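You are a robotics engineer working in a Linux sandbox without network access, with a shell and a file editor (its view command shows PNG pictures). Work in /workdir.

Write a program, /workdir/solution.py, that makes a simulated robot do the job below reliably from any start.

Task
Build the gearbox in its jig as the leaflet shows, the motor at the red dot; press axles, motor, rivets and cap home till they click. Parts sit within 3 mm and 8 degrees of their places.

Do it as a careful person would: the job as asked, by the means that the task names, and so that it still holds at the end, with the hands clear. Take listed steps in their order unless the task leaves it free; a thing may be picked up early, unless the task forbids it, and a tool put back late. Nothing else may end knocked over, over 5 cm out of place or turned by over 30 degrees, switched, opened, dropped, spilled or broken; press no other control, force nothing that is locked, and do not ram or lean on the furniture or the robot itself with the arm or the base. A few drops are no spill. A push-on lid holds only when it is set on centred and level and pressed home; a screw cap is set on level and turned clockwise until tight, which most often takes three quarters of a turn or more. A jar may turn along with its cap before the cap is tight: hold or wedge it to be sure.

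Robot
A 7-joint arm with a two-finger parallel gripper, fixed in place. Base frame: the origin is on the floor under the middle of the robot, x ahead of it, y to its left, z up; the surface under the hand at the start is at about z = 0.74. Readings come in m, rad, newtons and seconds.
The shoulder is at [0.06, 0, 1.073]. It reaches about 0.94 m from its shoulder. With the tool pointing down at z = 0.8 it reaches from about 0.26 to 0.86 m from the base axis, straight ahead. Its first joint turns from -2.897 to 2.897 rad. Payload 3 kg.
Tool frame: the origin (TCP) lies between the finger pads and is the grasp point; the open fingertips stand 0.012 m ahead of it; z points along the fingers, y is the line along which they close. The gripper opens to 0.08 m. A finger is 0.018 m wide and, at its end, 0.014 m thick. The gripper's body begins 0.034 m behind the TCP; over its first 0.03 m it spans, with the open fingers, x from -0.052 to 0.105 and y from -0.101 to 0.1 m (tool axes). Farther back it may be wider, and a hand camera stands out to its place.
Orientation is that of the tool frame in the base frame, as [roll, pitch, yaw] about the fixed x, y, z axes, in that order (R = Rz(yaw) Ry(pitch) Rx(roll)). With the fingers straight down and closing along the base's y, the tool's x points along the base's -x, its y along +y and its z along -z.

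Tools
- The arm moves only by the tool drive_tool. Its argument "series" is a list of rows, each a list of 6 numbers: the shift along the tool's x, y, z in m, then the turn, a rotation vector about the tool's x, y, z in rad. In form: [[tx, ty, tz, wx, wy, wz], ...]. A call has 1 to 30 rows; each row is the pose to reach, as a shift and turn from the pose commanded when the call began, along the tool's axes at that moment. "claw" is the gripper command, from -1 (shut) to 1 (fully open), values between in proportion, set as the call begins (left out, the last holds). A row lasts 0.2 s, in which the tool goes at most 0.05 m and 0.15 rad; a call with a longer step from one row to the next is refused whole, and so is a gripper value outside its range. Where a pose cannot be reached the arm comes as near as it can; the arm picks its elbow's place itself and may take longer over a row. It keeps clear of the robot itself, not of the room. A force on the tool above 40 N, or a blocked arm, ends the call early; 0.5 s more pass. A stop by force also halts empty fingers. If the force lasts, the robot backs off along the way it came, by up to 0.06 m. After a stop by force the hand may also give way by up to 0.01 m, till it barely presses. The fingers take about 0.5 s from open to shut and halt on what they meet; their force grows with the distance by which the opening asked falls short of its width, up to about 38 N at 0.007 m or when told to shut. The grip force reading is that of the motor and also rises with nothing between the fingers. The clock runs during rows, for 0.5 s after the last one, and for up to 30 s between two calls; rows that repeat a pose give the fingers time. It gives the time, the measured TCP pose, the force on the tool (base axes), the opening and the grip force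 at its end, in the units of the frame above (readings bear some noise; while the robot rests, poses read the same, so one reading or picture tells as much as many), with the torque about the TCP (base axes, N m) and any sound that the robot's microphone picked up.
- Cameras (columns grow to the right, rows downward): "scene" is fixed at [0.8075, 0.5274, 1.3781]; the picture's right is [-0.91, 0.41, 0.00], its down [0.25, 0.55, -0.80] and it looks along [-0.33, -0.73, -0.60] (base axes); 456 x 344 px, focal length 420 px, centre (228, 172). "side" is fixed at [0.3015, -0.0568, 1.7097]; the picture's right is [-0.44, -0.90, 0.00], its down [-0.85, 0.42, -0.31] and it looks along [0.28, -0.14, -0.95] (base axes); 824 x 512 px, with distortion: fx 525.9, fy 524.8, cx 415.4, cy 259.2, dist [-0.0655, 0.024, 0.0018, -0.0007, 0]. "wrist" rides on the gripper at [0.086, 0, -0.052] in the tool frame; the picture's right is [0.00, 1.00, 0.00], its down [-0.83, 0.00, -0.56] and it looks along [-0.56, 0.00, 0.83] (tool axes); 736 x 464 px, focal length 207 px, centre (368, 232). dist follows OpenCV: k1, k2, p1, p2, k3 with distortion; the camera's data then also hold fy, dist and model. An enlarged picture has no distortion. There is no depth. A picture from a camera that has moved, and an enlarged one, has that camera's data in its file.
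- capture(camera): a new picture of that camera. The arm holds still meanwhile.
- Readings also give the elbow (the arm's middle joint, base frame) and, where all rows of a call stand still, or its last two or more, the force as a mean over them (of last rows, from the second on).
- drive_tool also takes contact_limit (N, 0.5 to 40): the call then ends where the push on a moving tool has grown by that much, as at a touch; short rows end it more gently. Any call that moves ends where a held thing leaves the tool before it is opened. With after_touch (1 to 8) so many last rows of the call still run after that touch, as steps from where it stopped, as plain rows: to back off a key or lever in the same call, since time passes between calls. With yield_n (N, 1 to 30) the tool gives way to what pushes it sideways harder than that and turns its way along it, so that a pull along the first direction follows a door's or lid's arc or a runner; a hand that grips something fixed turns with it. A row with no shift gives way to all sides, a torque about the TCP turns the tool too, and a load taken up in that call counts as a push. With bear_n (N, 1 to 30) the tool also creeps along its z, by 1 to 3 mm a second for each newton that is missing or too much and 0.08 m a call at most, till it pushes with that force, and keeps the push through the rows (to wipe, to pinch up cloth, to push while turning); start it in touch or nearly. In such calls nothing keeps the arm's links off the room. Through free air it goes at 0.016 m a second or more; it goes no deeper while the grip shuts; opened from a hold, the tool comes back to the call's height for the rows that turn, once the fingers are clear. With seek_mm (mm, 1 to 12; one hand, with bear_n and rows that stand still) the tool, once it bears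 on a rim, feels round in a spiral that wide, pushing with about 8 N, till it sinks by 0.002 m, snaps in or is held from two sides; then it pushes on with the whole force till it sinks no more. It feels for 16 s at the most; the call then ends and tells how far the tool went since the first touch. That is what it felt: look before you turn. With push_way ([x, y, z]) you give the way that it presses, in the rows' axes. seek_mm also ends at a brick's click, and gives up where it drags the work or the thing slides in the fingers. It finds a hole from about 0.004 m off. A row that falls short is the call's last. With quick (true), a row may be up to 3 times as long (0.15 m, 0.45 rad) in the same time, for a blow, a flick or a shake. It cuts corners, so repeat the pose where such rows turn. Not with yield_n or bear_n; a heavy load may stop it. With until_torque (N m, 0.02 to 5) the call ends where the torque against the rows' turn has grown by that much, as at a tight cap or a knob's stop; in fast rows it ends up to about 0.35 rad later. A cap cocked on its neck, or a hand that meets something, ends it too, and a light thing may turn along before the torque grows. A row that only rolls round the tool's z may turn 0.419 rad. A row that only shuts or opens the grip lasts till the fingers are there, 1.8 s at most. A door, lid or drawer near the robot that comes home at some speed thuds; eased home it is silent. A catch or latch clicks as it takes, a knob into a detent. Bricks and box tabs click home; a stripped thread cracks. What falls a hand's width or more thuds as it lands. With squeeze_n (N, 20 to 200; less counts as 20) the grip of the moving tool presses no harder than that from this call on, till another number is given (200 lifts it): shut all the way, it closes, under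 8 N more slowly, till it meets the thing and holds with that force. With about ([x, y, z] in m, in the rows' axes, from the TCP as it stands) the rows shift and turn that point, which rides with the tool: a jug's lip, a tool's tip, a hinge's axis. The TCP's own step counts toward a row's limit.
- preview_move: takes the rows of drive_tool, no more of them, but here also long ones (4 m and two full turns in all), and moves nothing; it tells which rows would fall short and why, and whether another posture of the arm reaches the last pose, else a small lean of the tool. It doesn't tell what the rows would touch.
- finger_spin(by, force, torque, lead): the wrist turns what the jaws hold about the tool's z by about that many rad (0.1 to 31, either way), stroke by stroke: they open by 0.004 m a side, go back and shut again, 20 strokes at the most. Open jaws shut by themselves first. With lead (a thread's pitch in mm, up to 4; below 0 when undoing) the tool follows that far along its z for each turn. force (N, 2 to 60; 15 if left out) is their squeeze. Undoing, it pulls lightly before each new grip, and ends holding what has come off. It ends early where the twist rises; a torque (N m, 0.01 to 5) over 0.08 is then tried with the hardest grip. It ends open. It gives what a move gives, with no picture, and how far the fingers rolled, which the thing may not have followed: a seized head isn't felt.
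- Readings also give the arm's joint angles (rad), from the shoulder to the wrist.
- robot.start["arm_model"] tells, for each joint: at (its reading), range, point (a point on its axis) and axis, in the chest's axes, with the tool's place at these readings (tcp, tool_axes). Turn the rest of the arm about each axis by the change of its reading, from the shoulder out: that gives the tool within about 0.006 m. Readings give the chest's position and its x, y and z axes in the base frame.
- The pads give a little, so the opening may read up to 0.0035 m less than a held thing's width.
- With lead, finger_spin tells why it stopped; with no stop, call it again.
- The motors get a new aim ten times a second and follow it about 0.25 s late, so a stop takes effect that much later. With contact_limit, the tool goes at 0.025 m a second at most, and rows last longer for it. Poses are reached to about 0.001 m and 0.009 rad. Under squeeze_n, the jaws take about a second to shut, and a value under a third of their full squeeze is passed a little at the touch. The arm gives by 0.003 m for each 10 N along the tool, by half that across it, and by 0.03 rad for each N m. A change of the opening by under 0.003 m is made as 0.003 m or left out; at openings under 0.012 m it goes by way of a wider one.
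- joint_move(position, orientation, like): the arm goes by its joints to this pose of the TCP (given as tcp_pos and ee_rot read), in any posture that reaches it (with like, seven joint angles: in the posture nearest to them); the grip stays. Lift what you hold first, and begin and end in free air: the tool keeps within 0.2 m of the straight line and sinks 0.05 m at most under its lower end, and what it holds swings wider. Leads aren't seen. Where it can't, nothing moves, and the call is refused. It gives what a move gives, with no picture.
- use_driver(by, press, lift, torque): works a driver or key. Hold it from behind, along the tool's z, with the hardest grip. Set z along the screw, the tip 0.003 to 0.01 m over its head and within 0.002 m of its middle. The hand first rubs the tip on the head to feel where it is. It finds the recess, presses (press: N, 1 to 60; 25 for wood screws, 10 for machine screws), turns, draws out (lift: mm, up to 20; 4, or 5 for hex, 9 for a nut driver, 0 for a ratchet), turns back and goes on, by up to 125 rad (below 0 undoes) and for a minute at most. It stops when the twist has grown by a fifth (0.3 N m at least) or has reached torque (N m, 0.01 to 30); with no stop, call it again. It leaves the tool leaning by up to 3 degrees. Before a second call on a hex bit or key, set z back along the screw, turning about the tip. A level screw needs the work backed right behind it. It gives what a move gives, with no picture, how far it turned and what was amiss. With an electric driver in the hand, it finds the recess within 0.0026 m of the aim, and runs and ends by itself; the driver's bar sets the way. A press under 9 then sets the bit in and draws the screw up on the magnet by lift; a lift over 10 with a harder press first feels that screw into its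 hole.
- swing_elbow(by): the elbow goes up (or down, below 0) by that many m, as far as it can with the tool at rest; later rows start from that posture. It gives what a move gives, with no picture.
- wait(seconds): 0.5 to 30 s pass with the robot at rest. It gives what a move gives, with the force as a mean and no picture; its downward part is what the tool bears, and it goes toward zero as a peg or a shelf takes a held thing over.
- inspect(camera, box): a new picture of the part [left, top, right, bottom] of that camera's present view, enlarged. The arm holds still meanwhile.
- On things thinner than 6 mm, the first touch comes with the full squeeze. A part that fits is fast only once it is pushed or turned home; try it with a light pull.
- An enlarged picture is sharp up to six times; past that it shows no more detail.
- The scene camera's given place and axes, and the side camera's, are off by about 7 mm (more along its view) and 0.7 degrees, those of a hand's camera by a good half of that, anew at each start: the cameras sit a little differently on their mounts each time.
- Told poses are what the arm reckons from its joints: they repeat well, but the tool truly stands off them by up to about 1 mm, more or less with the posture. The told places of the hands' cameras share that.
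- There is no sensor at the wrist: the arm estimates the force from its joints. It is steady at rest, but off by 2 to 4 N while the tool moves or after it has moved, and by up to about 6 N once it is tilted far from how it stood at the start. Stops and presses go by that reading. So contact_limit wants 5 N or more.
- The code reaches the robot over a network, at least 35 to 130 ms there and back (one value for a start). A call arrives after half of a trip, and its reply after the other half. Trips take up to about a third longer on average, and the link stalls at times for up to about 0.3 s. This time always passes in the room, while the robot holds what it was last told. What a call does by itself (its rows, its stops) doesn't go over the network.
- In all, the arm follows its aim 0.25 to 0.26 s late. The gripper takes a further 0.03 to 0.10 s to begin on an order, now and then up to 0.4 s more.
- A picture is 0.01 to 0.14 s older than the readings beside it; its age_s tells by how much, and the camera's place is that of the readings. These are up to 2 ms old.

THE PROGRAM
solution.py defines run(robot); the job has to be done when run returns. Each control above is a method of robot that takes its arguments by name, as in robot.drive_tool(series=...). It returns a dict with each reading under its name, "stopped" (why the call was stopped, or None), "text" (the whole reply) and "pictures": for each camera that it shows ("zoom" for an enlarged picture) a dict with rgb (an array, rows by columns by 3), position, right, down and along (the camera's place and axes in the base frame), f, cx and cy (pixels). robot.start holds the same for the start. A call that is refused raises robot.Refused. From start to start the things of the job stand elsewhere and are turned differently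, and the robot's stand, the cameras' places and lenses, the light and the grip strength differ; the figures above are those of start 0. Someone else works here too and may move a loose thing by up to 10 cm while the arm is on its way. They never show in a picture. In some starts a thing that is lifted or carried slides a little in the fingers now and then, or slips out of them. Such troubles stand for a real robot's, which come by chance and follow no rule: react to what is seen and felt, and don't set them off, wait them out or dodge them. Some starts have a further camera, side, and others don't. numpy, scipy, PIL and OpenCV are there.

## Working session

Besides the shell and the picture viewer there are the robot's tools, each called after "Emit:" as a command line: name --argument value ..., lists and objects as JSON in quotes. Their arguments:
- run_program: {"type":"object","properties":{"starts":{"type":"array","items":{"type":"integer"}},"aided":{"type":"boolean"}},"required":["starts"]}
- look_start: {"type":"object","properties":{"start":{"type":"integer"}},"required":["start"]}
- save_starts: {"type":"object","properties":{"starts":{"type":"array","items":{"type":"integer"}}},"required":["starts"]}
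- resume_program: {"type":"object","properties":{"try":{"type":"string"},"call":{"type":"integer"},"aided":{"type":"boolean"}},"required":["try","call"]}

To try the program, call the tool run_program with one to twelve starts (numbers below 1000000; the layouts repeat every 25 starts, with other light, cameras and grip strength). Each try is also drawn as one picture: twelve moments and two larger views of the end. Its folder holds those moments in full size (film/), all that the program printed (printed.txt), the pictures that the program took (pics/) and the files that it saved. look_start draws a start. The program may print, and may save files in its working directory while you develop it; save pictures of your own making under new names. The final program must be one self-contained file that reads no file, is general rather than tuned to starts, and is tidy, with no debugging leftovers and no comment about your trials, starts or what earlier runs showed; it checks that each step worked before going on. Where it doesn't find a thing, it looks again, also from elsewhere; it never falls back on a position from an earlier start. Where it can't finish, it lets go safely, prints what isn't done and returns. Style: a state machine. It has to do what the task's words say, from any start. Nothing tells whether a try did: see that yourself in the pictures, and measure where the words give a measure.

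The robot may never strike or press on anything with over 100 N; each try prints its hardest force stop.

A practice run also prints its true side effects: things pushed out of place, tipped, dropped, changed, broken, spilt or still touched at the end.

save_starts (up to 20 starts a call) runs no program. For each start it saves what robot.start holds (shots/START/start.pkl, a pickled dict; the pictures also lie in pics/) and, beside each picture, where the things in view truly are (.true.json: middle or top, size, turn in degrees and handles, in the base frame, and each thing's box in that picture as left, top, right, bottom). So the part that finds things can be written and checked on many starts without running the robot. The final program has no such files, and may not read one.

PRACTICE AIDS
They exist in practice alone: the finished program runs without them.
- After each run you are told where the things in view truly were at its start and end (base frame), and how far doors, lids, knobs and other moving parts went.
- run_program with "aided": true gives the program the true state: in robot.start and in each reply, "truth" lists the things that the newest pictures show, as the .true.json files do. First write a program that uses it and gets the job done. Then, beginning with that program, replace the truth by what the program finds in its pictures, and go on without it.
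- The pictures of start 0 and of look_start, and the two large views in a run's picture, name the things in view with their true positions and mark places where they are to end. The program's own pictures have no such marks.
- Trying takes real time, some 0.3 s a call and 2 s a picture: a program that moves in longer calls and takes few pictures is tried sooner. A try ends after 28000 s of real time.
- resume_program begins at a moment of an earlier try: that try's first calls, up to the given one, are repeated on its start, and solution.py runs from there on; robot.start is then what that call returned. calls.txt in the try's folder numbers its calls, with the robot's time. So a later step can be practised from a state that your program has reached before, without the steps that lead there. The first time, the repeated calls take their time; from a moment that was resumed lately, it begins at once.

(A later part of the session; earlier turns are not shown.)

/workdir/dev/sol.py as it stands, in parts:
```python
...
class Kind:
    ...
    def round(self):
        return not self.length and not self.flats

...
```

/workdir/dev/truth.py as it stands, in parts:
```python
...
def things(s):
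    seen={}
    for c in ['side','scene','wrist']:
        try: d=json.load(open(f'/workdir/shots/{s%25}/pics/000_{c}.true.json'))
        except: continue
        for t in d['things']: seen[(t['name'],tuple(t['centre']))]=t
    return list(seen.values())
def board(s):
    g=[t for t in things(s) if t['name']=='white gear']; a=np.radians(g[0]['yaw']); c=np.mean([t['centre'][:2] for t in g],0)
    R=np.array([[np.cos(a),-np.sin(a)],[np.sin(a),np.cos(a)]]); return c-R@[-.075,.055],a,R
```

```bash
cd /workdir && cat src/f_plan.py; cat src/g_eyes.py
```

```text
# ---------------------------------------------------------------- room for the hand

def skin(sections, spacing):
    """Points over a body whose sections across z are rectangles (z, x0, x1, y0, y1); the first one is its face."""
    sections = np.array(sections, float)
    points = []
    for i, (a, b) in enumerate(zip(sections, sections[1:])):
        for t in np.linspace(0, 1, math.ceil(abs(b[0] - a[0]) / (1.5 * spacing)) + 1)[min(i, 1):]:
            z, x0, x1, y0, y1 = a + t * (b - a)
            xs, ys = (np.linspace(lo, hi, math.ceil(abs(hi - lo) / spacing) + 1) for lo, hi in ((x0, x1), (y0, y1)))
            points += [(x, y, z) for x in xs for y in ys
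                       if z == sections[0, 0] or x in (xs[0], xs[-1]) or y in (ys[0], ys[-1])]
    return np.array(points) * MM


def finger_points(shut, opened):
    """The space that both fingers sweep between two openings (mm)."""
    inner, outer = shut / 2, opened / 2
    one = np.vstack([skin([(12, -9, 9, inner, outer + 14), (-2, -9, 9, inner, outer + 18)], 3.5),
                     skin([(-8, -10, 10, inner, outer + 21), (-20, -10.5, 10.5, inner, outer + 26)], 6)])
    return np.vstack([one, one * (1, -1, 1)])


BODY = np.vstack([
    skin([(-36, -20, 20, -98, 98), (-50, -22, 22, -102, 102)], 11),
    skin([(-70, -26, 26, -104, 104), (-126, -33, 33, -104, 104)], 26),
    skin([(-45, -52, -20, -19, 19), (-85, -52, -20, -19, 19)], 11),
    skin([(-49, 86, 93, -14, 14), (-59, 72, 105, -14, 14), (-72, 70, 111, -14, 14), (-90, 50, 100, -14, 14)], 11),
    *(circle(14) * 58 * MM - EZ * depth * MM for depth in range(120, 300, 35))])
SIGHT = np.linspace((25, 0, -8), (80, 0, -48), 10) * MM     # from the camera to the fingers


class Relief:
    """The height of everything round a place, widened by each of some margins."""

    def __init__(self, heights, origin, cell, margins):
        self.origin, self.cell = origin, cell
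        self.maps = [cv2.dilate(heights, disc(margin * MM / cell)) for margin in margins]

    def room(self, points):
        """For each margin, by how much the rows of points stay above everything."""
        cells = ((points[..., :2] - self.origin) / self.cell + 0.5).astype(np.int32).clip(0, len(self.maps[0]) - 1)
        index = cells[..., 1] * len(self.maps[0]) + cells[..., 0]
        return [(points[..., 2] - heights.ravel()[index]).min(-1) for heights in self.maps]

    def clearance(self, tools, points):
        """The same for points that ride on each of many poses of the tool."""
        return np.hstack([self.room(carried(tools[i:i + 64], points)) for i in range(0, len(tools), 64)])

    def skim(self, tools, load, floor):
        """A row of poses, raised or lowered to pass just over everything: a part that slips must not fall far."""
        points = carried(tools, load)
        room = np.minimum(self.room(points)[-1] - 11 * MM, points[..., 2].min(1) - floor - 25 * MM)
        room[[0, -1]] = np.minimum(room[[0, -1]], 0)
        apart = np.abs(np.subtract.outer(*[np.arange(len(tools))] * 2))
        heights = (tools[:, 2, 3] - room - np.maximum(apart - 1, 0) * 10 * MM).max(1)
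        return [moved(T, EZ * (height - T[2, 3])) for T, height in zip(tools, heights)]


def carried(tools, points):
    return points.astype(np.float32) @ tools[:, :3, :3].transpose(0, 2, 1).astype(np.float32) + \
        tools[:, None, :3, 3].astype(np.float32)


@dataclass
class Site:
    """Rates poses of the tool near one place: how well the arm reaches them and how much room the hand has."""
    joints: Kinematics
    near: Relief
    far: Relief
    failed: list
    most_tilt: float = 60 * DEG

    def reach(self, tools):
        keys = np.round(np.hstack([tools[:, :3, 3] / (8 * MM), tools[:, :3, 1:3].reshape(-1, 6) * 40]))
        _, chosen, back = np.unique(keys, axis=0, return_index=True, return_inverse=True)
        q, room = self.joints.solve(tools[chosen])
        cost = (np.maximum(0.35 - room, 0) / 0.25) ** 2 + (np.maximum(np.abs(q[:, 4]) - 1.7, 0) / 0.5) ** 2
        return np.where((room > 0.06) & (self.far.room(self.joints.wrist_skin(q))[0] > 0), cost, np.inf)[back.ravel()]

    def body(self, tools):
        tight, wide = self.far.clearance(tools, BODY)
        cost = 0.4 * (wide < 2.4 * MM) + 0.4 * np.maximum(1 - tight / (8 * MM), 0)
        cost += 1.5 * (self.far.clearance(tools, SIGHT)[0] < 0)
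        return np.where(tight > 2.4 * MM, cost, np.inf)

    def fingers(self, tools, points):
        rooms = self.near.clearance(tools, points) < 0.6 * MM
        return np.where(rooms[0], np.inf, 0.8 * rooms[1] + 0.3 * rooms[2])

    def aloft(self, tools, points):
        return np.where(self.far.clearance(tools, points)[1] > 10 * MM, 0.0, np.inf)

    def rate(self, tools, points, aloft=False):
        shape = tools.shape[:-2]
        tools = tools.reshape(-1, 4, 4)
        tilt = np.arccos(np.clip(-tools[:, 2, 2], -1, 1))
        bearing = self.joints.bearing(tools[:, :3, 3])
        turned = 1 + tools[:, 0, 0] * np.cos(bearing) + tools[:, 1, 0] * np.sin(bearing)
        cost = np.where(tilt < self.most_tilt, 0.6 * (tilt / (30 * DEG)) ** 2 + 0.12 * turned, np.inf)
        for T in self.failed:
            near = np.linalg.norm(tools[:, :3, 3] - T[:3, 3], axis=1) < 0.045
            cost += 2.5 * near * ((tools[:, :3, :3] * T[:3, :3]).sum((1, 2)) > 1 + 2 * math.cos(20 * DEG))
        for test in (self.reach, self.body, lambda rows: (self.aloft if aloft else self.fingers)(rows, points)):
            left = np.isfinite(cost)
            if left.any():
                cost[left] += test(tools[left])
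        return cost.reshape(shape)


# ---------------------------------------------------------------- grasps

OPENING = 6.0           # by how many mm the fingers stand wider than a part
LEANS = np.array([0, 4, 8, 12, 16, 20, 25, 30, 34, 38, 42, 45, 48, 50, 52]) * DEG
RISES = np.r_[-4, -2, 0.8, 1.6, 2.6, 4, 5.5, 7, 8.5, 10:28:2]     # of the fingertips over a part's underside, in mm
PAD_CORNERS = np.array([(x, 0, z) for x in (-9, 9) for z in (12, -6)]) * MM


@dataclass
class Grasp:
    cost: float
    tool: np.ndarray        # where the tool takes the part
    part: np.ndarray        # the part's pose at that moment
    width: float
    rough: bool = False         # good only to move the part to a free spot
    goal: object = None
    spot: np.ndarray = None     # the part's pose when it is let go, or set down to rake
    end: np.ndarray = None      # its pose when it has raked


def tilt_of(T):
    return angle_between(T[:3, 2], EZ)


def spins(centre, count):
    """Turns about the upright line through a point."""
    return np.array([pose(centre) @ flat_pose(0, 0, 0, a) @ pose(-centre) for a in np.arange(count) * 2 * math.pi / count])


def settled(kind, T, within=5):
    """A part's pose, stood plumb where it is so within some degrees; a round one with its y level."""
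    middle, axis = at(T, z=kind.height / 2), T[:3, 2]
    if abs(axis[2]) > math.cos(within * DEG) and not kind.length:
        axis = EZ * np.sign(axis[2])
    return pose(middle - axis * kind.height / 2 * MM, frame_along(axis, -EZ if kind.round else T[:3, 0]))


def lies_thin(kind, T):
    """Whether the fingers have to touch the ground to get hold of a part."""
    return kind is AXLE and abs(T[2, 2]) < 0.2


def closings(kind, T):
    """The ways to close on a part: direction, width, the points that the pads may meet, their weight, a cost."""
    zs = np.arange(kind.band[0] + 0.25, kind.band[1], 0.5)
    line = np.outer(zs, EZ) * MM
    share = 0.5 / min(9.0, kind.band[1] - kind.band[0])
    plumb = abs(T[2, 2]) > math.cos(5 * DEG)
    if kind.length:
        strip = np.vstack([line + EX * x * MM for x in np.arange(-kind.length / 2, kind.length / 2, 2)])
        ways = [(T[:3, 1], kind.width, strip, share / 8, 0.0)]
    elif kind is MOTOR and plumb:
        ways = [(T[:3, :3] @ direction(a * DEG), 20, line, share, c) for a, c in ((90, 0.0), (65, 0.4), (115, 0.4))]
        ways.append((T[:3, 0], 14.5, line, share, 0.2))
    elif kind is MOTOR:
        across = unit(np.cross(EZ, T[:3, 2]))
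        ways = [(across, 20, line, share, 0.0) if abs(across @ T[:3, 1]) > 0.75 else (T[:3, 0], 14.5, line, share, 0.3)]
    elif lies_thin(kind, T):
        ways = [(T[:3, 1], kind.width, line - 1.2 * MM * EX, 4 * share, 0.0)]
    else:
        ways = [(T[:3, 1], kind.width, line, share, 0.0)]
    if abs(T[2, 2]) < 0.35 and not kind.length and not kind.shelf and kind is not AXLE:
        face = np.vstack([circle(12) * r * MM for r in (0.6, 1.4)]) + EZ * kind.height / 2 * MM
        ways.append((T[:3, 2], kind.height, face, 1 / 24, 1.5))
    if kind.round and plumb:
        return ways
    return [(side * way[0], *way[1:]) for way in ways for side in SIDES]


def grip_costs(kind, T, tools, patch, weight, least):
    """How poorly the pads hold a part from each pose of the tool; infinite where they meet too little of it."""
    def in_tools(points):
        return np.einsum("hpi,hij->hpj", points - tools[:, None, :3, 3], tools[:, :3, :3]) / MM

    seen = in_tools(patch)
    inside = np.minimum(np.minimum(9 - np.abs(seen[..., 0]), 12 - seen[..., 2]), seen[..., 2] + 6)
    cover = np.clip(inside / 2, 0, 1) * weight
    share = cover.sum(1)
    contact = (cover[..., None] * seen).sum(1) / np.maximum(share, 1e-9)[:, None]
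    cost = 3 * (1 - np.minimum(share, 1)) ** 2 + 0.3 * (contact[:, 0] / 6) ** 2 + 0.2 * ((contact[:, 2] - 6) / 6) ** 2
    good = (share > least) & (in_tools(apply(T, kind.shape.corners))[..., 2].min(1) > -31)
    if kind.shelf:
        good &= ((carried(tools, PAD_CORNERS) - T[:3, 3]) @ T[:3, 2]).min(1) > (kind.shelf + 0.6) * MM
    return np.where(good, cost, np.inf)


def holds(kind, T, closing, patch, weight, least=0.25):
    """Poses of the tool that close along one direction on a part, and the cost of each for its grip."""
    patch = apply(T, patch)
    middle = patch.mean(0)
    base = frame_along(np.cross(np.cross(closing, -EZ), closing), np.cross(closing, -EZ))
    ahead, down = base[:, 0], base[:, 2]
    lowest = (apply(T, kind.shape.corners) @ down).max()
    if kind.shelf and T[2, 2] > 0.99:
        lowest = at(T, z=kind.shelf) @ down
    span = np.abs((patch - middle) @ ahead).max() / MM
    shifts = np.arange(-60, 61, 10.0) if kind.length else np.arange(-24, 24.1, 1.5)
    shifts = shifts[np.abs(shifts) < span + (0 if kind.length else 7)]
    offsets = np.array([ahead * shift - down * rise for shift, rise in itertools.product(shifts, RISES)]) * MM
    tools, costs = [], []
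    for lean in np.r_[-LEANS[:0:-1], LEANS]:
        R = base @ rot(EY * lean)
        centre = R @ np.array([-5.5 * np.sin(2 * lean), 0, 7]) * MM
        depth = lowest - (PAD_CORNERS @ R.T @ down).max() - middle @ down
        tools.append(np.tile(pose(middle - ahead * (centre @ ahead) + down * depth, R), (len(offsets), 1, 1)))
        tools[-1][:, :3, 3] += offsets
        costs.append(grip_costs(kind, T, tools[-1], patch, weight, least))
    tools, cost = np.concatenate(tools), np.concatenate(costs)
    if kind.length:
        cost += (((tools[:, :3, 3] - middle) @ ahead) / (40 * MM)) ** 2
    return tools[np.isfinite(cost)], cost[np.isfinite(cost)]


def ways_to_take(kind, T, site):
    """For each way of closing, the holds that have room, cheapest first."""
    kind = WHEEL if kind is GEAR and T[2, 2] < -0.7 else kind
    T = settled(kind, T)
    turns = spins(T[:3, 3], 24 if kind.round and abs(T[2, 2]) > 0.9999 else 1)
    for closing, width, patch, weight, extra in closings(kind, T):
        tools, cost = holds(kind, T, closing, patch, weight)
        if len(tools):
            rated = site.rate(turns @ tools[:, None], finger_points(width, width + OPENING))
            cost = cost + extra + rated.min(1) + (closing[2] / 0.2) ** 2
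            best = rated.argmin(1)
            order = [i for i in np.argsort(cost) if np.isfinite(cost[i])]
            yield [Grasp(cost[i], turns[best[i]] @ tools[i], turns[best[i]] @ T, width) for i in order]


def rough_ways(kind, T, site, slant):
    """Holds that leave the part's pose in the hand in doubt: the case by a post, a small part askew.

    The line along which the fingers close rises by slant (degrees), which gets the hand into a corner.
    """
    if kind is CASE and not slant:
        for place in POSTS:
            for grasps in ways_to_take(POST, T @ pose(np.r_[place, 0] * MM), site):
                yield [Grasp(g.cost, g.tool, T, g.width, True) for g in grasps]
    elif not kind.length and (slant or tilt_of(T) > 5 * DEG):
        corners = apply(T, kind.shape.corners)
        corners = corners[kind.shape.corners[:, 2] > kind.shelf * MM] if kind.shelf and tilt_of(T) < 5 * DEG else corners
        for angle in np.arange(0, 360, 15) * DEG:
            closing = unit(direction(angle) + EZ * math.tan(slant * DEG))
            across = corners @ closing
            centre = at(T, z=kind.height / 2)
            centre[2] = max(centre[2], corners[:, 2].max() - 5 * MM) if slant else centre[2]
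            centre += closing * ((across.max() + across.min()) / 2 - centre @ closing)
            patch = apply(inv(T), centre + np.array(list(itertools.product((-1, 1), repeat=3))) * MM)
            tools, cost = holds(kind, T, closing, patch, 1 / 8, 0.8)
            width = np.ptp(across) / MM
            if len(tools):
                cost = cost + site.rate(tools, finger_points(width, width + OPENING))
                yield [Grasp(cost[i], tools[i], T, width, True) for i in np.argsort(cost) if np.isfinite(cost[i])]


def cheapest_move(ways, goal, site, best=None):
    """The grasp, and the pose among a goal's, that together cost least, or else the best so far."""
    for grasps in ways:
        for start in range(0, len(grasps), 40):
            batch = grasps[start:start + 40]
            if best and batch[0].cost + goal.costs.min() >= best.cost:
                break
            width = batch[0].width
            in_part = np.array([inv(g.part) @ g.tool for g in batch])
            fingers = finger_points(width, width + OPENING - 2)
            cost = site.rate(goal.poses @ in_part[:, None], fingers) + goal.costs
            if goal.ends is not None:
                cost += site.rate(goal.ends @ in_part[:, None], fingers)
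            cost += np.array([g.cost for g in batch])[:, None]
            i, j = np.unravel_index(cost.argmin(), cost.shape)
            if cost[i, j] < (best.cost if best else np.inf):
                end = None if goal.ends is None else goal.ends[j]
                best = replace(batch[i], cost=cost[i, j], goal=goal, spot=goal.poses[j], end=end)
    return best


# ---------------------------------------------------------------- the hand's camera

def finger_poses(tool, gap):
    return [tool @ pose((0, side * gap / 2, 0), np.column_stack([side * EY, EZ, side * EX])) for side in SIDES]


def finger_edges(gap):
    """The edges of the fingertips that show best, in the tool's frame."""
    shape = Shape(0.5)
    for side, ends in itertools.product(SIDES, (
            ((8, 1.5, 10.3), (8, 12.5, 10.3)), ((8.75, 9.35, -5), (8.75, 9.35, 8)), ((8.75, 14.2, -5), (8.75, 14.15, 7)),
            ((8.75, 2, -5.5), (8.75, 8, -5.5)), ((-8.75, 1.5, -5.5), (-8.75, 7.5, -5.5)), ((7, 8.1, -5.5), (-7, 8.1, -5.5)))):
        shape.line(*((x, side * (y + gap / 2 / MM), z) for x, y, z in ends))
    return shape


class Eyes:
    """Takes pictures with the wrist camera and knows how that camera truly sits on the hand."""

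    def __init__(self, robot, arm):
        self.robot, self.arm = robot, arm
        self.lens = View(robot.start["pictures"]["wrist"])
        self.mount = inv(arm.pose) @ self.lens.told
        self.fix = np.eye(4)
        self.gains = np.ones(3, np.float32)
        self.adopt(self.lens)

    def camera(self, tool):
        return tool @ self.mount @ self.fix

    def adopt(self, view):
        """Ties a view to the arm's reading, from which the camera's own told place stands off a little."""
        view.tool, view.gap = self.arm.pose, self.arm.gap
        view.told = view.tool @ self.mount
        view.hand = [(FINGER, T) for T in finger_poses(view.tool, view.gap)] + [(PALM, view.tool)]
        return self.correct(view)

    def correct(self, view):
        view.pose = view.told @ self.fix
        view.gains = self.gains
        return view

    def look(self, points, margin=0.0):
        """An enlarged picture that shows the points with a margin (m) round them."""
        local = apply(inv(self.camera(self.arm.pose)), np.atleast_2d(points))
        pixels, size = self.lens.pixels(local) + 0.5, np.array(self.lens.size)
        span = np.ptp(pixels, axis=0) + 2 * margin * self.lens.f / np.median(local[:, 2])
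        span = size * np.clip((span / size).max(), 1 / 6, 1)
        corner = np.clip((pixels.min(0) + pixels.max(0) - span) / 2, 0, size - span)
        reply = self.robot.inspect(camera="wrist", box=[*map(float, corner), *map(float, corner + span)])
        return self.adopt(View(reply["pictures"]["zoom"]))

    def look_down(self):
        """The part of the picture that is free of the hand."""
        width, height = self.lens.size
        box = np.array([0.206 * width, 0.037 * height, 0.794 * width, 0.625 * height])
        return self.adopt(View(self.robot.inspect(camera="wrist", box=box.tolist())["pictures"]["zoom"]))

    def look_at_fingers(self):
        view = self.look(np.vstack([apply(T, FINGER.blocks[0]) for T in finger_poses(self.arm.pose, self.arm.gap)]), 0.012)
        view.hand = []
        return view

    def fit_place(self, views):
        """Finds the camera's place on the hand from the fingers in a narrow and a wide opening."""
        shapes = [finger_edges(view.gap) for view in views]

        def scene(x, count=len(views)):
            return [(v, s, v.tool, (), v.told @ pose(x, self.fix[:3, :3])) for v, s in zip(views[:count], shapes)]

        best = (self.fix[:3, 3], 0.0)
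        for shift in sorted(itertools.product(range(-12, 13, 3), range(-12, 13, 3), (0, -8, 8)), key=np.linalg.norm):
            fit = fit_edges(lambda x: scene(x, 1), self.fix[:3, 3] + np.array(shift) * MM, [5 * MM] * 3, (2, 1.2, 0.7, 0.4))
            best = max(best, fit, key=second)
            if best[1] > 0.8:
                break
        self.fix[:3, 3], met = fit_edges(scene, best[0], [5 * MM] * 3, (1.5, 1, 0.6, 0.4, 0.25, 0.15))
        return met

    def fit_turn(self, views, things, widths):
        """Finds the camera's turn on the hand from things that lie flat, and corrects their poses."""
        def poses(x):
            return [nudged(thing.pose, np.r_[step[:3], 0, 0, step[3]]) for thing, step in zip(things, x[3:].reshape(-1, 4))]

        def scene(x):
            fix = nudged(self.fix, np.r_[0, 0, 0, x[:3]])
            return [(v, thing.kind.shape, T, (), v.told @ fix) for thing, T in zip(things, poses(x)) for v in views]

        spread = np.r_[[0.5 * DEG] * 3, [8 * MM, 8 * MM, 4 * MM, 3 * DEG] * len(things)]
        x, met = fit_edges(scene, np.zeros(len(spread)), spread, widths)
        self.fix = nudged(self.fix, np.r_[0, 0, 0, x[:3]])
        for thing, T in zip(things, poses(x)):
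            thing.pose = T
        for view in views:
            self.correct(view)
        return met

    def balance(self, views, board):
        """Sets the colour gains from the board's known colour."""
        points = grid(board.pose, (-140, 140), (-40, 30), 4, 6)
        seen = np.vstack([sample(v.rgb, v.project(points))[v.holds(v.project(points))] for v in views])
        self.gains[:] = BOARD_RGB / np.median(seen, axis=0)
```

```bash
cd /workdir && cat src/e_arm.py; cat dev/truth.py; cat dev/t91.py; cat dev/t95.py; cat dev/rp.py
```

```text
# ---------------------------------------------------------------- the arm

DOWN = np.diag([-1.0, 1.0, -1.0])
HALF_BALL = np.vstack([circle(8), circle(6) * 0.7 - 0.7 * EZ, -EZ])


def turn_matrices(axis, angles):
    K = np.cross(np.eye(3), axis)
    return np.eye(3) + np.sin(angles)[:, None, None] * K + (1 - np.cos(angles))[:, None, None] * (K @ K)


def tool_axes(yaw, lean=(0.0, 0.0, 0.0)):
    """The fingers point down, with the camera on the side of -x turned by yaw; then the tool turns by lean."""
    return rot(lean) @ rot(EZ * yaw) @ DOWN


def yaw_and_lean(R):
    across = np.cross(-EZ, R[:3, 2])
    lean = unit(across) * angle_between(-EZ, R[:3, 2])
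    return heading(rot(-lean) @ R[:3, :3] @ DOWN), lean


class Kinematics:
    """The arm's joints, from the model that the robot gives of itself."""

    def __init__(self, start):
        model = start["arm_model"]
        chest = pose(start["chest position"], np.array(start["chest axes"]).T)
        self.rest = np.array(model["at"])
        self.limits = np.array(model["range"])
        self.points = apply(chest, model["point"])
        self.axes = unit(np.array(model["axis"]) @ chest[:3, :3].T)
        self.tool = chest @ pose(model["tcp"], Rotation.from_matrix(np.array(model["tool_axes"]).T).as_matrix())
        self.shoulder = self.points[0]

    def forward(self, q):
        """The tool's axes and place, and each joint's point and axis, for rows of joint angles."""
        R, p = np.tile(np.eye(3), (len(q), 1, 1)), np.zeros((len(q), 3))
        points, axes = [], []
        for point, axis, angles in zip(self.points, self.axes, (q - self.rest).T):
            points.append(R @ point + p)
            axes.append(R @ axis)
            R = R @ turn_matrices(axis, angles)
            p = points[-1] - R @ point
        return R @ self.tool[:3, :3], R @ self.tool[:3, 3] + p, np.stack(points, 1), np.stack(axes, 1)

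    def bearing(self, p):
        return np.arctan2(p[..., 1] - self.shoulder[1], p[..., 0] - self.shoulder[0])

    def wrist_skin(self, q):
        """Points on the wrist and the forearm's end, which bulges to one side, for rows of joint angles.

        Rather than roll the forearm far, the arm may swing its elbow; the bulge can then come to lie lowest.
        """
        R, p, points, axes = self.forward(q)
        wrist, along = points[:, 5], R[:, :, 2]
        downhill = unit(along * along[:, 2:] - EZ + 1e-6) * (np.abs(q[:, 4:5]) > 1.2)
        balls = [(wrist + t * (points[:, 3] - wrist), 75) for t in (0.0, 0.25, 0.5)]
        balls += [(wrist + 0.085 * axes[:, 5], 52), (p - 0.207 * along + 0.122 * downhill, 46)]
        return np.concatenate([centre[:, None] + radius * MM * HALF_BALL for centre, radius in balls], 1)

    def solve(self, goals):
        """Joint angles with the elbow up, and their least distance from a limit."""
        goals = np.asarray(goals)
        bearing = self.bearing(goals[:, :3, 3] - 0.2 * goals[:, :3, 2])
        q = np.tile([0.0, 0.5, 0.0, 1.7, 0.0, 0.95, 0.0], (len(goals), 1))
        q[:, 0] = bearing
        q[:, 6] = bearing - np.arctan2(-goals[:, 1, 0] - goals[:, 0, 1], goals[:, 1, 1] - goals[:, 0, 0])
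        free = [0, 1, 3, 4, 5, 6]
        for _ in range(16):
            R, p, points, axes = self.forward(q)
            miss = np.hstack([goals[:, :3, 3] - p,
                              0.3 * Rotation.from_matrix(goals[:, :3, :3] @ R.transpose(0, 2, 1)).as_rotvec()])
            J = np.concatenate([np.cross(axes, p[:, None] - points), 0.3 * axes], 2)[:, free]
            step = np.linalg.solve(J @ J.transpose(0, 2, 1) + 1e-4 * np.eye(6), J @ miss[..., None])[..., 0]
            q[:, free] += step / np.maximum(1, np.abs(step).max(1, keepdims=True) / 0.4)
            q[:, 3] = np.maximum(q[:, 3], 0.5)
        middle = self.limits.mean(1)
        q = middle + wrap(q - middle)
        room = np.minimum(q - self.limits[:, 0], self.limits[:, 1] - q).min(1)
        room = np.minimum(room, q[:, 3] - 0.55)
        return q, np.where(np.linalg.norm(miss, axis=1) < 1e-3, room, -1.0)


class Arm:
    """Moves the tool through poses in the base frame and keeps track of the pose that it aims at."""

    def __init__(self, robot):
        self.robot = robot
        self.joints = Kinematics(robot.start)
        self.reading = robot.start
        self.aim = self.pose
        self.doubt = 1.0        # the aim's variance as a share of one reading's
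        self.asked = self.gap   # the opening that was last asked for
        self.clicked = False    # whether a part has snapped in since this was last cleared
        self.popped = False     # whether a part has come out of its snap since then
        self.blocked = False    # whether the last call ended with a link of the arm against something

    @property
    def pose(self):
        return pose(self.reading["tcp_pos"], Rotation.from_euler("xyz", self.reading["ee_rot"]).as_matrix())

    @property
    def gap(self):
        return self.reading["finger_gap"]

    def drive(self, poses, gap=None, loaded=False, **options):
        """One call through the poses; tells why it was stopped, if it was."""
        steps = [inv(self.aim) @ T for T in poses]
        if gap is not None:
            self.asked = gap
            options["claw"] = float(np.clip(gap / 0.04 - 1, -1, 1))
        self.reading = self.robot.drive_tool(series=[[*S[:3, 3], *rotvec(S)] for S in steps], **options)
        for sound in re.findall("snap|click|pop", str(self.reading.get("heard"))):
            self.popped |= sound == "pop" and not self.clicked
            self.clicked = sound != "pop"
        stopped, now = self.reading["stopped"], self.pose
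        self.blocked = "blocked" in str(stopped)
        pressed = loaded or "contact_limit" in options
        self.doubt += (distance(self.aim[:3, 3], poses[-1][:3, 3]) / 0.22) ** 2
        if not stopped and not pressed and self.off(poses[-1]) > 1:
            stopped = "fell short"
        if stopped:
            self.aim, self.doubt = now, 2.0
        elif pressed:
            self.aim = poses[-1]
        else:
            share = self.doubt / (self.doubt + 1)
            error = np.r_[now[:3, 3] - poses[-1][:3, 3], rotvec(now @ inv(poses[-1]))]
            self.aim, self.doubt = nudged(poses[-1], share * error), share + 0.03
        return stopped

    def off(self, T):
        """How far the tool stands from a pose, as a share of what is usual at most."""
        now = self.pose
        return max(distance(now[:3, 3], T[:3, 3]) / (3 * MM), np.linalg.norm(rotvec(now @ inv(T))) / (1.5 * DEG))

    def follow(self, poses, **options):
        poses = [T for a, b in zip([self.aim, *poses], poses) for T in line_between(a, b, 0.045)]
        while poses:
            turned = np.cumsum([np.linalg.norm(rotvec(inv(a) @ b)) for a, b in zip([self.aim] + poses, poses)])
            count = min(30, int((turned < 2.8).sum()))
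            stopped = self.drive(poses[:count], **options)
            if stopped:
                return stopped
            poses = line_between(self.aim, poses[count], 0.045) + poses[count + 1:] if poses[count:] else []
        return None

    def path(self, goals, speed=0.04):
        """Evenly timed poses from the present aim through the goals, setting off and arriving gently."""
        stations = [self.aim, *goals]
        q = self.joints.solve(stations)[0]
        q[0] = self.reading["joint angles"]
        knots = []
        for T, angles in zip(stations, q):
            yaw, lean = yaw_and_lean(T)
            unwound = angles[0] + angles[2] - angles[6]
            offset = T[:3, 3] - self.joints.shoulder
            knots.append([math.hypot(*offset[:2]), self.joints.bearing(T[:3, 3]), offset[2],
                          unwound + wrap(yaw - unwound), *lean[:2]])
        knots = np.array(knots)
        change = np.diff(knots, axis=0)
        shift = np.hypot(np.hypot(change[:, 0], change[:, 2]), change[:, 1] * np.maximum(knots[1:, 0], knots[:-1, 0]))
        turn = np.abs(change[:, 3]) + np.linalg.norm(change[:, 4:], axis=1)
        rows = np.maximum(np.maximum(shift / speed, turn / 0.135), 1e-3)
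        times = np.r_[0, np.cumsum(rows)]
        count = math.ceil(times[-1])
        even = np.linspace(0, times[-1], count + 1)
        eased = np.convolve(np.r_[0, even, times[-1], times[-1]], [0.25, 0.5, 0.25], "valid")
        poses = []
        for t in eased:
            reach, bearing, height, yaw, *lean = (np.interp(t, times, column) for column in knots.T)
            poses.append(pose(self.joints.shoulder + reach * direction(bearing) + height * EZ, tool_axes(yaw, (*lean, 0))))
        return poses

    def move(self, *goals, speed=0.04, rest=0, **options):
        poses = self.path(goals, speed)
        return self.follow(poses + poses[-1:] * rest, **options)

    def creep(self, goal, limit=8.0, step=1.0 * MM):
        """Goes straight to a pose in short rows; stops at a touch."""
        return self.follow(line_between(self.aim, goal, step), contact_limit=limit)

    @property
    def contorted(self):
        """Whether the elbow has swung far out or the wrist has flipped over."""
        q = self.reading["joint angles"]
        return abs(q[2]) > 1.1 or q[5] < 0.05 and abs(q[4]) > 1.1

    @property
    def wrist_bend(self):
        """The turn of the tool that would straighten a wrist which is bent backward."""
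        q = np.array([self.reading["joint angles"]])
        return self.joints.forward(q)[3][0, 5] * max(-q[0, 5], 0.0)

    def unwind(self, T):
        """Goes to a pose by the joints, into the usual posture. Tells whether it could."""
        try:
            self.reading = self.robot.joint_move(position=T[:3, 3].tolist(), like=self.joints.solve([T])[0][0].tolist(),
                                                 orientation=Rotation.from_matrix(T[:3, :3]).as_euler("xyz").tolist())
        except self.robot.Refused:
            return False
        self.aim, self.doubt = self.pose, 2.0
        return not self.reading["stopped"]

    def press(self, force, travel):
        """Presses down till it clicks, has gone so far or bears with the force; then takes the load off.

        Under a load the tool gives way upward and outward, so the aim goes down and inward.
        """
        start, top, unloaded = self.aim, self.pose[2, 3], self.reading["force"][2]
        inward = -direction(self.joints.bearing(start[:3, 3]))
        depth = sunk = 0.0
        for _ in range(9):
            missing = force - (self.reading["force"][2] - unloaded)
            if missing < 1.5 or self.clicked or sunk > travel:
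                break
            depths = depth + min(0.35 * missing, 4.0) * MM * np.array([0.3, 0.65, 1, 1])
            if self.drive([moved(start, 0.25 * (d - sunk) * inward - d * EZ) for d in depths], loaded=True):
                return top - self.pose[2, 3]
            depth, sunk = depths[-1], top - self.pose[2, 3]
        self.drive([moved(start, -sunk * EZ)] * 2, loaded=True)
        return sunk

    def grip(self, gap):
        return self.drive([self.aim], gap=gap, loaded=True)
import json,numpy as np
def things(s):
    seen={}
    for c in ['side','scene','wrist']:
        try: d=json.load(open(f'/workdir/shots/{s%25}/pics/000_{c}.true.json'))
        except: continue
        for t in d['things']: seen[(t['name'],tuple(t['centre']))]=t
    return list(seen.values())
def board(s):
    g=[t for t in things(s) if t['name']=='white gear']; a=np.radians(g[0]['yaw']); c=np.mean([t['centre'][:2] for t in g],0)
    R=np.array([[np.cos(a),-np.sin(a)],[np.sin(a),np.cos(a)]]); return c-R@[-.075,.055],a,R
"t91.py run:call...: clutter maps"
from rp import *
ims=[]
for a in sys.argv[1:]:
    run,n=a.split(':'); job,st,robot=at_call(run,int(n)); b=job.bench; h=b.clutter.heights/MM
    pts=grid(b.field,*FIELD,1.5); tot=0; cnt=1e-3
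    for v in job.views:
        px=v.project(pts); w=v.holds(px)/(np.linalg.norm(pts-v.eye,axis=2)**8); tot=tot+sample(v.rgb.astype(np.float32),px)*w[...,None]; cnt=cnt+w
    im=np.uint8(np.clip(tot/cnt[...,None]*1.3,0,255))[:,:,::-1].copy(); H=cv2.resize(h,im.shape[1::-1],interpolation=cv2.INTER_NEAREST)
    im[H>0]=im[H>0]*0.6+0.4*cv2.applyColorMap(np.uint8(np.clip(H*2,0,255)),cv2.COLORMAP_JET)[H>0]
    for p in b.loose:
        u=(apply(inv(b.field),p.middle)[:2]/MM-(FIELD[0][0],FIELD[1][0]))/1.5; cv2.circle(im,tuple(map(int,u)),8,(255,0,255),1)
    im=im[::-1].copy(); ims.append(cv2.resize(im[int(os.environ.get("Y0",0)):int(os.environ.get("Y1",999)),int(os.environ.get("X0",0)):int(os.environ.get("X1",999))],None,fx=3,fy=3) if "X0" in os.environ else im)
tile(ims,3 if len(ims)>2 else 2,w=500 if len(ims)>2 else 700)
from rp import *
np.set_printoptions(linewidth=200)
for a in sys.argv[1:]:
    run,n=a.split(':'); job,st,robot=at_call(run,int(n)); b=job.bench
    P=grid(b.field,(-344,-270),(20,100),4); print(a); print((b.clutter.at(P)/MM).round().astype(int)[::-1])
print(apply(inv(b.field),(0.77,0.183,0.761))/MM)
"offline replay: job,state,robot = at_call('015_start0', n) loads the last snapshot at or before call n"
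from mt import *
import sol,glob,os,time,truth
from sol import _LOG,snap_load,traced
class Replay:
    class Refused(Exception): pass
    def __init__(s,d,n):
        s.d,s.n,s.t=d,n,0; s.log=pickle.load(open(d+'/log.pkl','rb'))
        ks=[k for k in sorted(s.log) if s.log[k][0]=='inspect']; fs=sorted(glob.glob(d+'/pics/*_zoom.png'),key=lambda f:int(os.path.basename(f).split('_')[0])); s.files=dict(zip(ks[::-1],fs[::-1])) if len(fs)>len(ks) else dict(zip(ks,fs))
        if os.path.exists(d+'/start.pkl'): s.start=pickle.load(open(d+'/start.pkl','rb'))
    def reply(s,n):
        name,kw,r=s.log[n]; r=dict(r)
        if r.get('pictures'): r['pictures']={c:{**p,'rgb':cv2.imread(s.files[n])[:,:,::-1].copy()} for c,p in r['pictures'].items()}
        return name,r
    def __getattr__(s,name):
        def call(**kw):
            while True:
                s.n+=1; nm,r=s.reply(s.n)
                if nm==name: s.t=r.get('time',s.t); return r
                if name=='drive_tool':
                    s.n-=1; return s.reply(max(k for k in s.log if k<=s.n and s.log[k][0]==name))[1]
        return call
def folder(run): return sorted(glob.glob(f'/workdir/runs/*{run}'))[-1]
def at_call(run,n,state=None):
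    d=folder(run); fs=[f for f in sorted(glob.glob(d+'/snaps/*.pkl'),key=os.path.getmtime) if int(os.path.basename(f)[:4])<=n and (not state or state in f)]
    f=fs[-1]; robot=Replay(d,int(os.path.basename(f)[:4])); job=snap_load(f,robot)
    return job,State[os.path.basename(f)[5:-4]],robot
def view_at(job,robot,n):
    "the picture of call n with the job's calibration"
    job.arm.reading=robot.reply(max(k for k in robot.log if k<=n and robot.log[k][0]=='drive_tool'))[1]
    v=job.eyes.adopt(View(robot.reply(n)[1]['pictures']['zoom']))
    return job.bench.clutter.mark(v) if job.bench else v
def pics_after(robot,n,count): return [k for k in sorted(robot.log) if k>n and robot.log[k][0]=='inspect'][:count]
def show_log():
    print('\n'.join(_LOG)); _LOG.clear()
```

```bash
cd /workdir/dev && python - <<'E'
import truth,numpy as np
for s in range(25):
    c,a,R=truth.board(s)
    out=[]
    for t in truth.things(s):
        if any(k in t['name'] for k in ('gear','axle','rivet','sleeve','motor','roller','cap','plate','case')) and 'jig' not in t['name']: continue
        p=(R.T@(np.array(t['centre'][:2])-c))*1000
        out.append(f"{t['name']} {p.round().astype(int)} z{t['centre'][2]:.3f} {np.round(np.array(t.get('size',[0]))*1000).astype(int)}")
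    print(s,'; '.join(out))
E
cat ../src/d_view.py | sed -n 1,130p
```

```text
0 
1 
2 
3 
4 
5 
6 
7 
8 
9 
10 
11 
12 
13 
14 
15 
16 
17 
18 
19 
20 
21 
22 
23 
24 
# ---------------------------------------------------------------- pictures and model fitting

# The usual ln(red / green), ln(blue / green) and brightness of each colour, then how widely each varies.
COLOURS = (
    ("mat", -0.83, -0.10, 65, 0.22, 0.13, 0.55),
    ("mat", -0.42, -0.10, 75, 0.13, 0.08, 0.40),
    ("beige", 0.11, -0.26, 130, 0.07, 0.08, 0.42),
    ("beige", 0.15, -0.32, 55, 0.08, 0.09, 0.35),
    ("pale", 0.02, -0.08, 160, 0.07, 0.07, 0.40),
    ("dark", 0.0, -0.03, 38, 0.15, 0.11, 0.42),
    ("sky", -0.27, 0.11, 144, 0.08, 0.07, 0.35),
    ("orange", 0.73, -1.15, 170, 0.17, 0.35, 0.50),
    ("red", 1.15, -0.10, 150, 0.35, 0.17, 0.50),
    ("yellow", 0.18, -1.35, 165, 0.09, 0.35, 0.45),
    ("brass", 0.25, -0.75, 140, 0.08, 0.20, 0.50),
    ("blue", -0.55, 0.59, 130, 0.20, 0.18, 0.50),
    ("green", -0.88, -0.68, 95, 0.25, 0.16, 0.45))
BOARD_RGB = (160, 144, 113)
TABLE = 0.74


def chroma(rgb):
    """Logarithms of red and of blue over green, and the brightness."""
    logs = np.log(rgb.astype(np.float32) + 4)
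    return logs[..., 0] - logs[..., 1], logs[..., 2] - logs[..., 1], rgb.max(-1)


def fill_hull(image, pixels, value=1):
    outline = cv2.convexHull(np.round(np.clip(pixels, -1e4, 1e4) * 16).astype(np.int32))
    cv2.fillConvexPoly(image, outline, value, shift=4)


def disc(radius):
    return cv2.getStructuringElement(cv2.MORPH_ELLIPSE, (2 * round(radius) + 1,) * 2)


class View:
    """One picture with the camera that took it."""

    def __init__(self, picture):
        self.rgb = picture["rgb"]
        self.size = self.rgb.shape[1::-1]
        self.f = picture["f"]
        self.centre = np.array([picture["cx"], picture["cy"]]) - 0.5
        axes = np.column_stack([picture["right"], picture["down"], picture["along"]])
        self.told = pose(picture["position"], Rotation.from_matrix(axes).as_matrix())
        self.pose = self.told
        self.hand = []
        self.gains = np.ones(3, np.float32)
        self.weight = np.float32(1)     # how much each pixel counts in the search for parts

    @cached_property
    def light(self):
        return cv2.GaussianBlur((self.rgb.astype(np.float32) / 255) ** 2.2, (0, 0), 0.7)

    @cached_property
    def labels(self):
        red, blue, bright = chroma(cv2.GaussianBlur(self.rgb.astype(np.float32), (0, 0), 0.9) * self.gains)
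        level = np.log(bright + 1)
        return np.argmin([((red - r) / dr) ** 2 + ((blue - b) / db) ** 2 + ((level - math.log(v)) / dv) ** 2
                          + 2 * math.log(dr * db * dv) for _, r, b, v, dr, db, dv in COLOURS], 0).astype(np.uint8)

    @cached_property
    def thin(self):
        """Where something as thin as an axle shows: as a pale streak, and in whatever colour it mirrors."""
        width = self.f * 3 * MM * -self.pose[2, 2] / (self.eye[2] - TABLE)
        level = np.uint8(70 * np.log(cv2.GaussianBlur(self.rgb.astype(np.float32), (0, 0), width / 12) / 8 + 1))
        contrast = cv2.absdiff(level, cv2.medianBlur(level, 2 * round(2 * width) + 1)).max(2)
        contrast = np.float32(cv2.morphologyEx(contrast, cv2.MORPH_CLOSE, disc(width / 4)))
        streak = cv2.morphologyEx(self.mask("pale"), cv2.MORPH_TOPHAT, np.ones((round(2 * width),) * 2))
        return streak, np.clip(contrast / 10 - 0.6, 0, 1)

    def mask(self, *colours):
        return np.array([row[0] in colours for row in COLOURS], np.float32)[self.labels]

    def covered(self, blocks, grow=1, counted=itertools.repeat(True)):
        """Which pixels some convex blocks cover; one that is not counted hides those before it in the list."""
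        image = np.zeros(self.size[::-1], np.uint8)
        for block, value in zip(blocks, counted):
            if ((block - self.eye) @ self.pose[:3, 2]).min() > 5 * MM:
                fill_hull(image, self.project(block), int(value))
        return cv2.dilate(image, disc(grow)) > 0

    def outlined(self, things, margin):
        """Which pixels lie within a margin (m) of the edges of some things."""
        image = np.zeros(self.size[::-1], np.uint8)
        for thing in things:
            covers = [other.solid for other in things if other.kind.length and other is not thing]
            points, pixels, _ = seen_edges(self, *thing.solid, covers, hand=False)
            for pixel, far in zip(pixels.round().astype(int), np.linalg.norm(apply(thing.pose, points) - self.eye, axis=1)):
                cv2.circle(image, pixel, round(self.f * margin / far + 0.5), 1, -1)
        return image > 0

    @property
    def eye(self):
        return self.pose[:3, 3]

    def pixels(self, in_camera):
        return self.f * in_camera[..., :2] / np.maximum(in_camera[..., 2:], 1e-4) + self.centre

    def project(self, points):
        return self.pixels(apply(inv(self.pose), points))

    def rays(self, pixels):
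        flat = (np.asarray(pixels, float) - self.centre) / self.f
        return np.concatenate([flat, np.ones_like(flat[..., :1])], -1) @ self.pose[:3, :3].T

    def on_level(self, pixels, z):
        rays = self.rays(pixels)
        return self.eye + rays * ((z - self.eye[2]) / np.minimum(rays[..., 2:], -1e-3))

    def holds(self, pixels, margin=2):
        return ((pixels > margin) & (pixels < np.array(self.size) - 1 - margin)).all(-1)

    def unchanged(self, earlier, z):
        """Which pixels look as they did in an earlier view from the same place."""
        pixels = np.dstack(np.meshgrid(*map(np.arange, self.size)))
        then = sample(earlier.light, earlier.project(self.on_level(pixels, z)))
        then *= np.median(self.light[::4, ::4] / (then[::4, ::4] + 1e-4), axis=(0, 1))
        least, most = cv2.erode(then, disc(2)) / 1.25 - 0.004, cv2.dilate(then, disc(2)) * 1.25 + 0.004
        return cv2.dilate(cv2.erode(np.uint8(((self.light > least) & (self.light < most)).all(-1)), disc(5)), disc(4)) > 0


def sample(image, pixels):
    pixels = np.ascontiguousarray(pixels, np.float32)
    return cv2.remap(image, pixels[..., 0], pixels[..., 1], cv2.INTER_LINEAR, borderMode=cv2.BORDER_REPLICATE)


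def seen_edges(view, shape, T, others=(), camera=None, hand=True):
    """The edge points of a shape at T that a view shows, with their pixels and their normals there."""
```

```bash
cd /workdir/dev && python - <<'E'
import truth,numpy as np
from collections import Counter
print(Counter(t['name'] for s in range(25) for t in truth.things(s)))
E
ls /workdir/runs | tail -20; python t91.py 042_start309:60 042_start310:60 042_start317:60 042_start320:60 042_start301:60 042_start304:60
```

```text
Counter({'black push rivet': 99, 'white gear': 75, 'grey gear case': 25, 'orange output gear': 25, 'long red sleeve': 25, 'middle yellow sleeve': 25, 'blue top plate': 25, 'black feed roller': 25, 'small motor': 25, 'green shaft cap': 25, 'short blue sleeve': 22, 'plate rest': 3})
037_start209
037_start210
037_start211
038_start204
039_start204
040_start209
041_start306
041_start310
041_start312
041_start313
041_start314
041_start316
042_start301
042_start304
042_start309
042_start310
042_start315
042_start317
042_start320
042_start321
```

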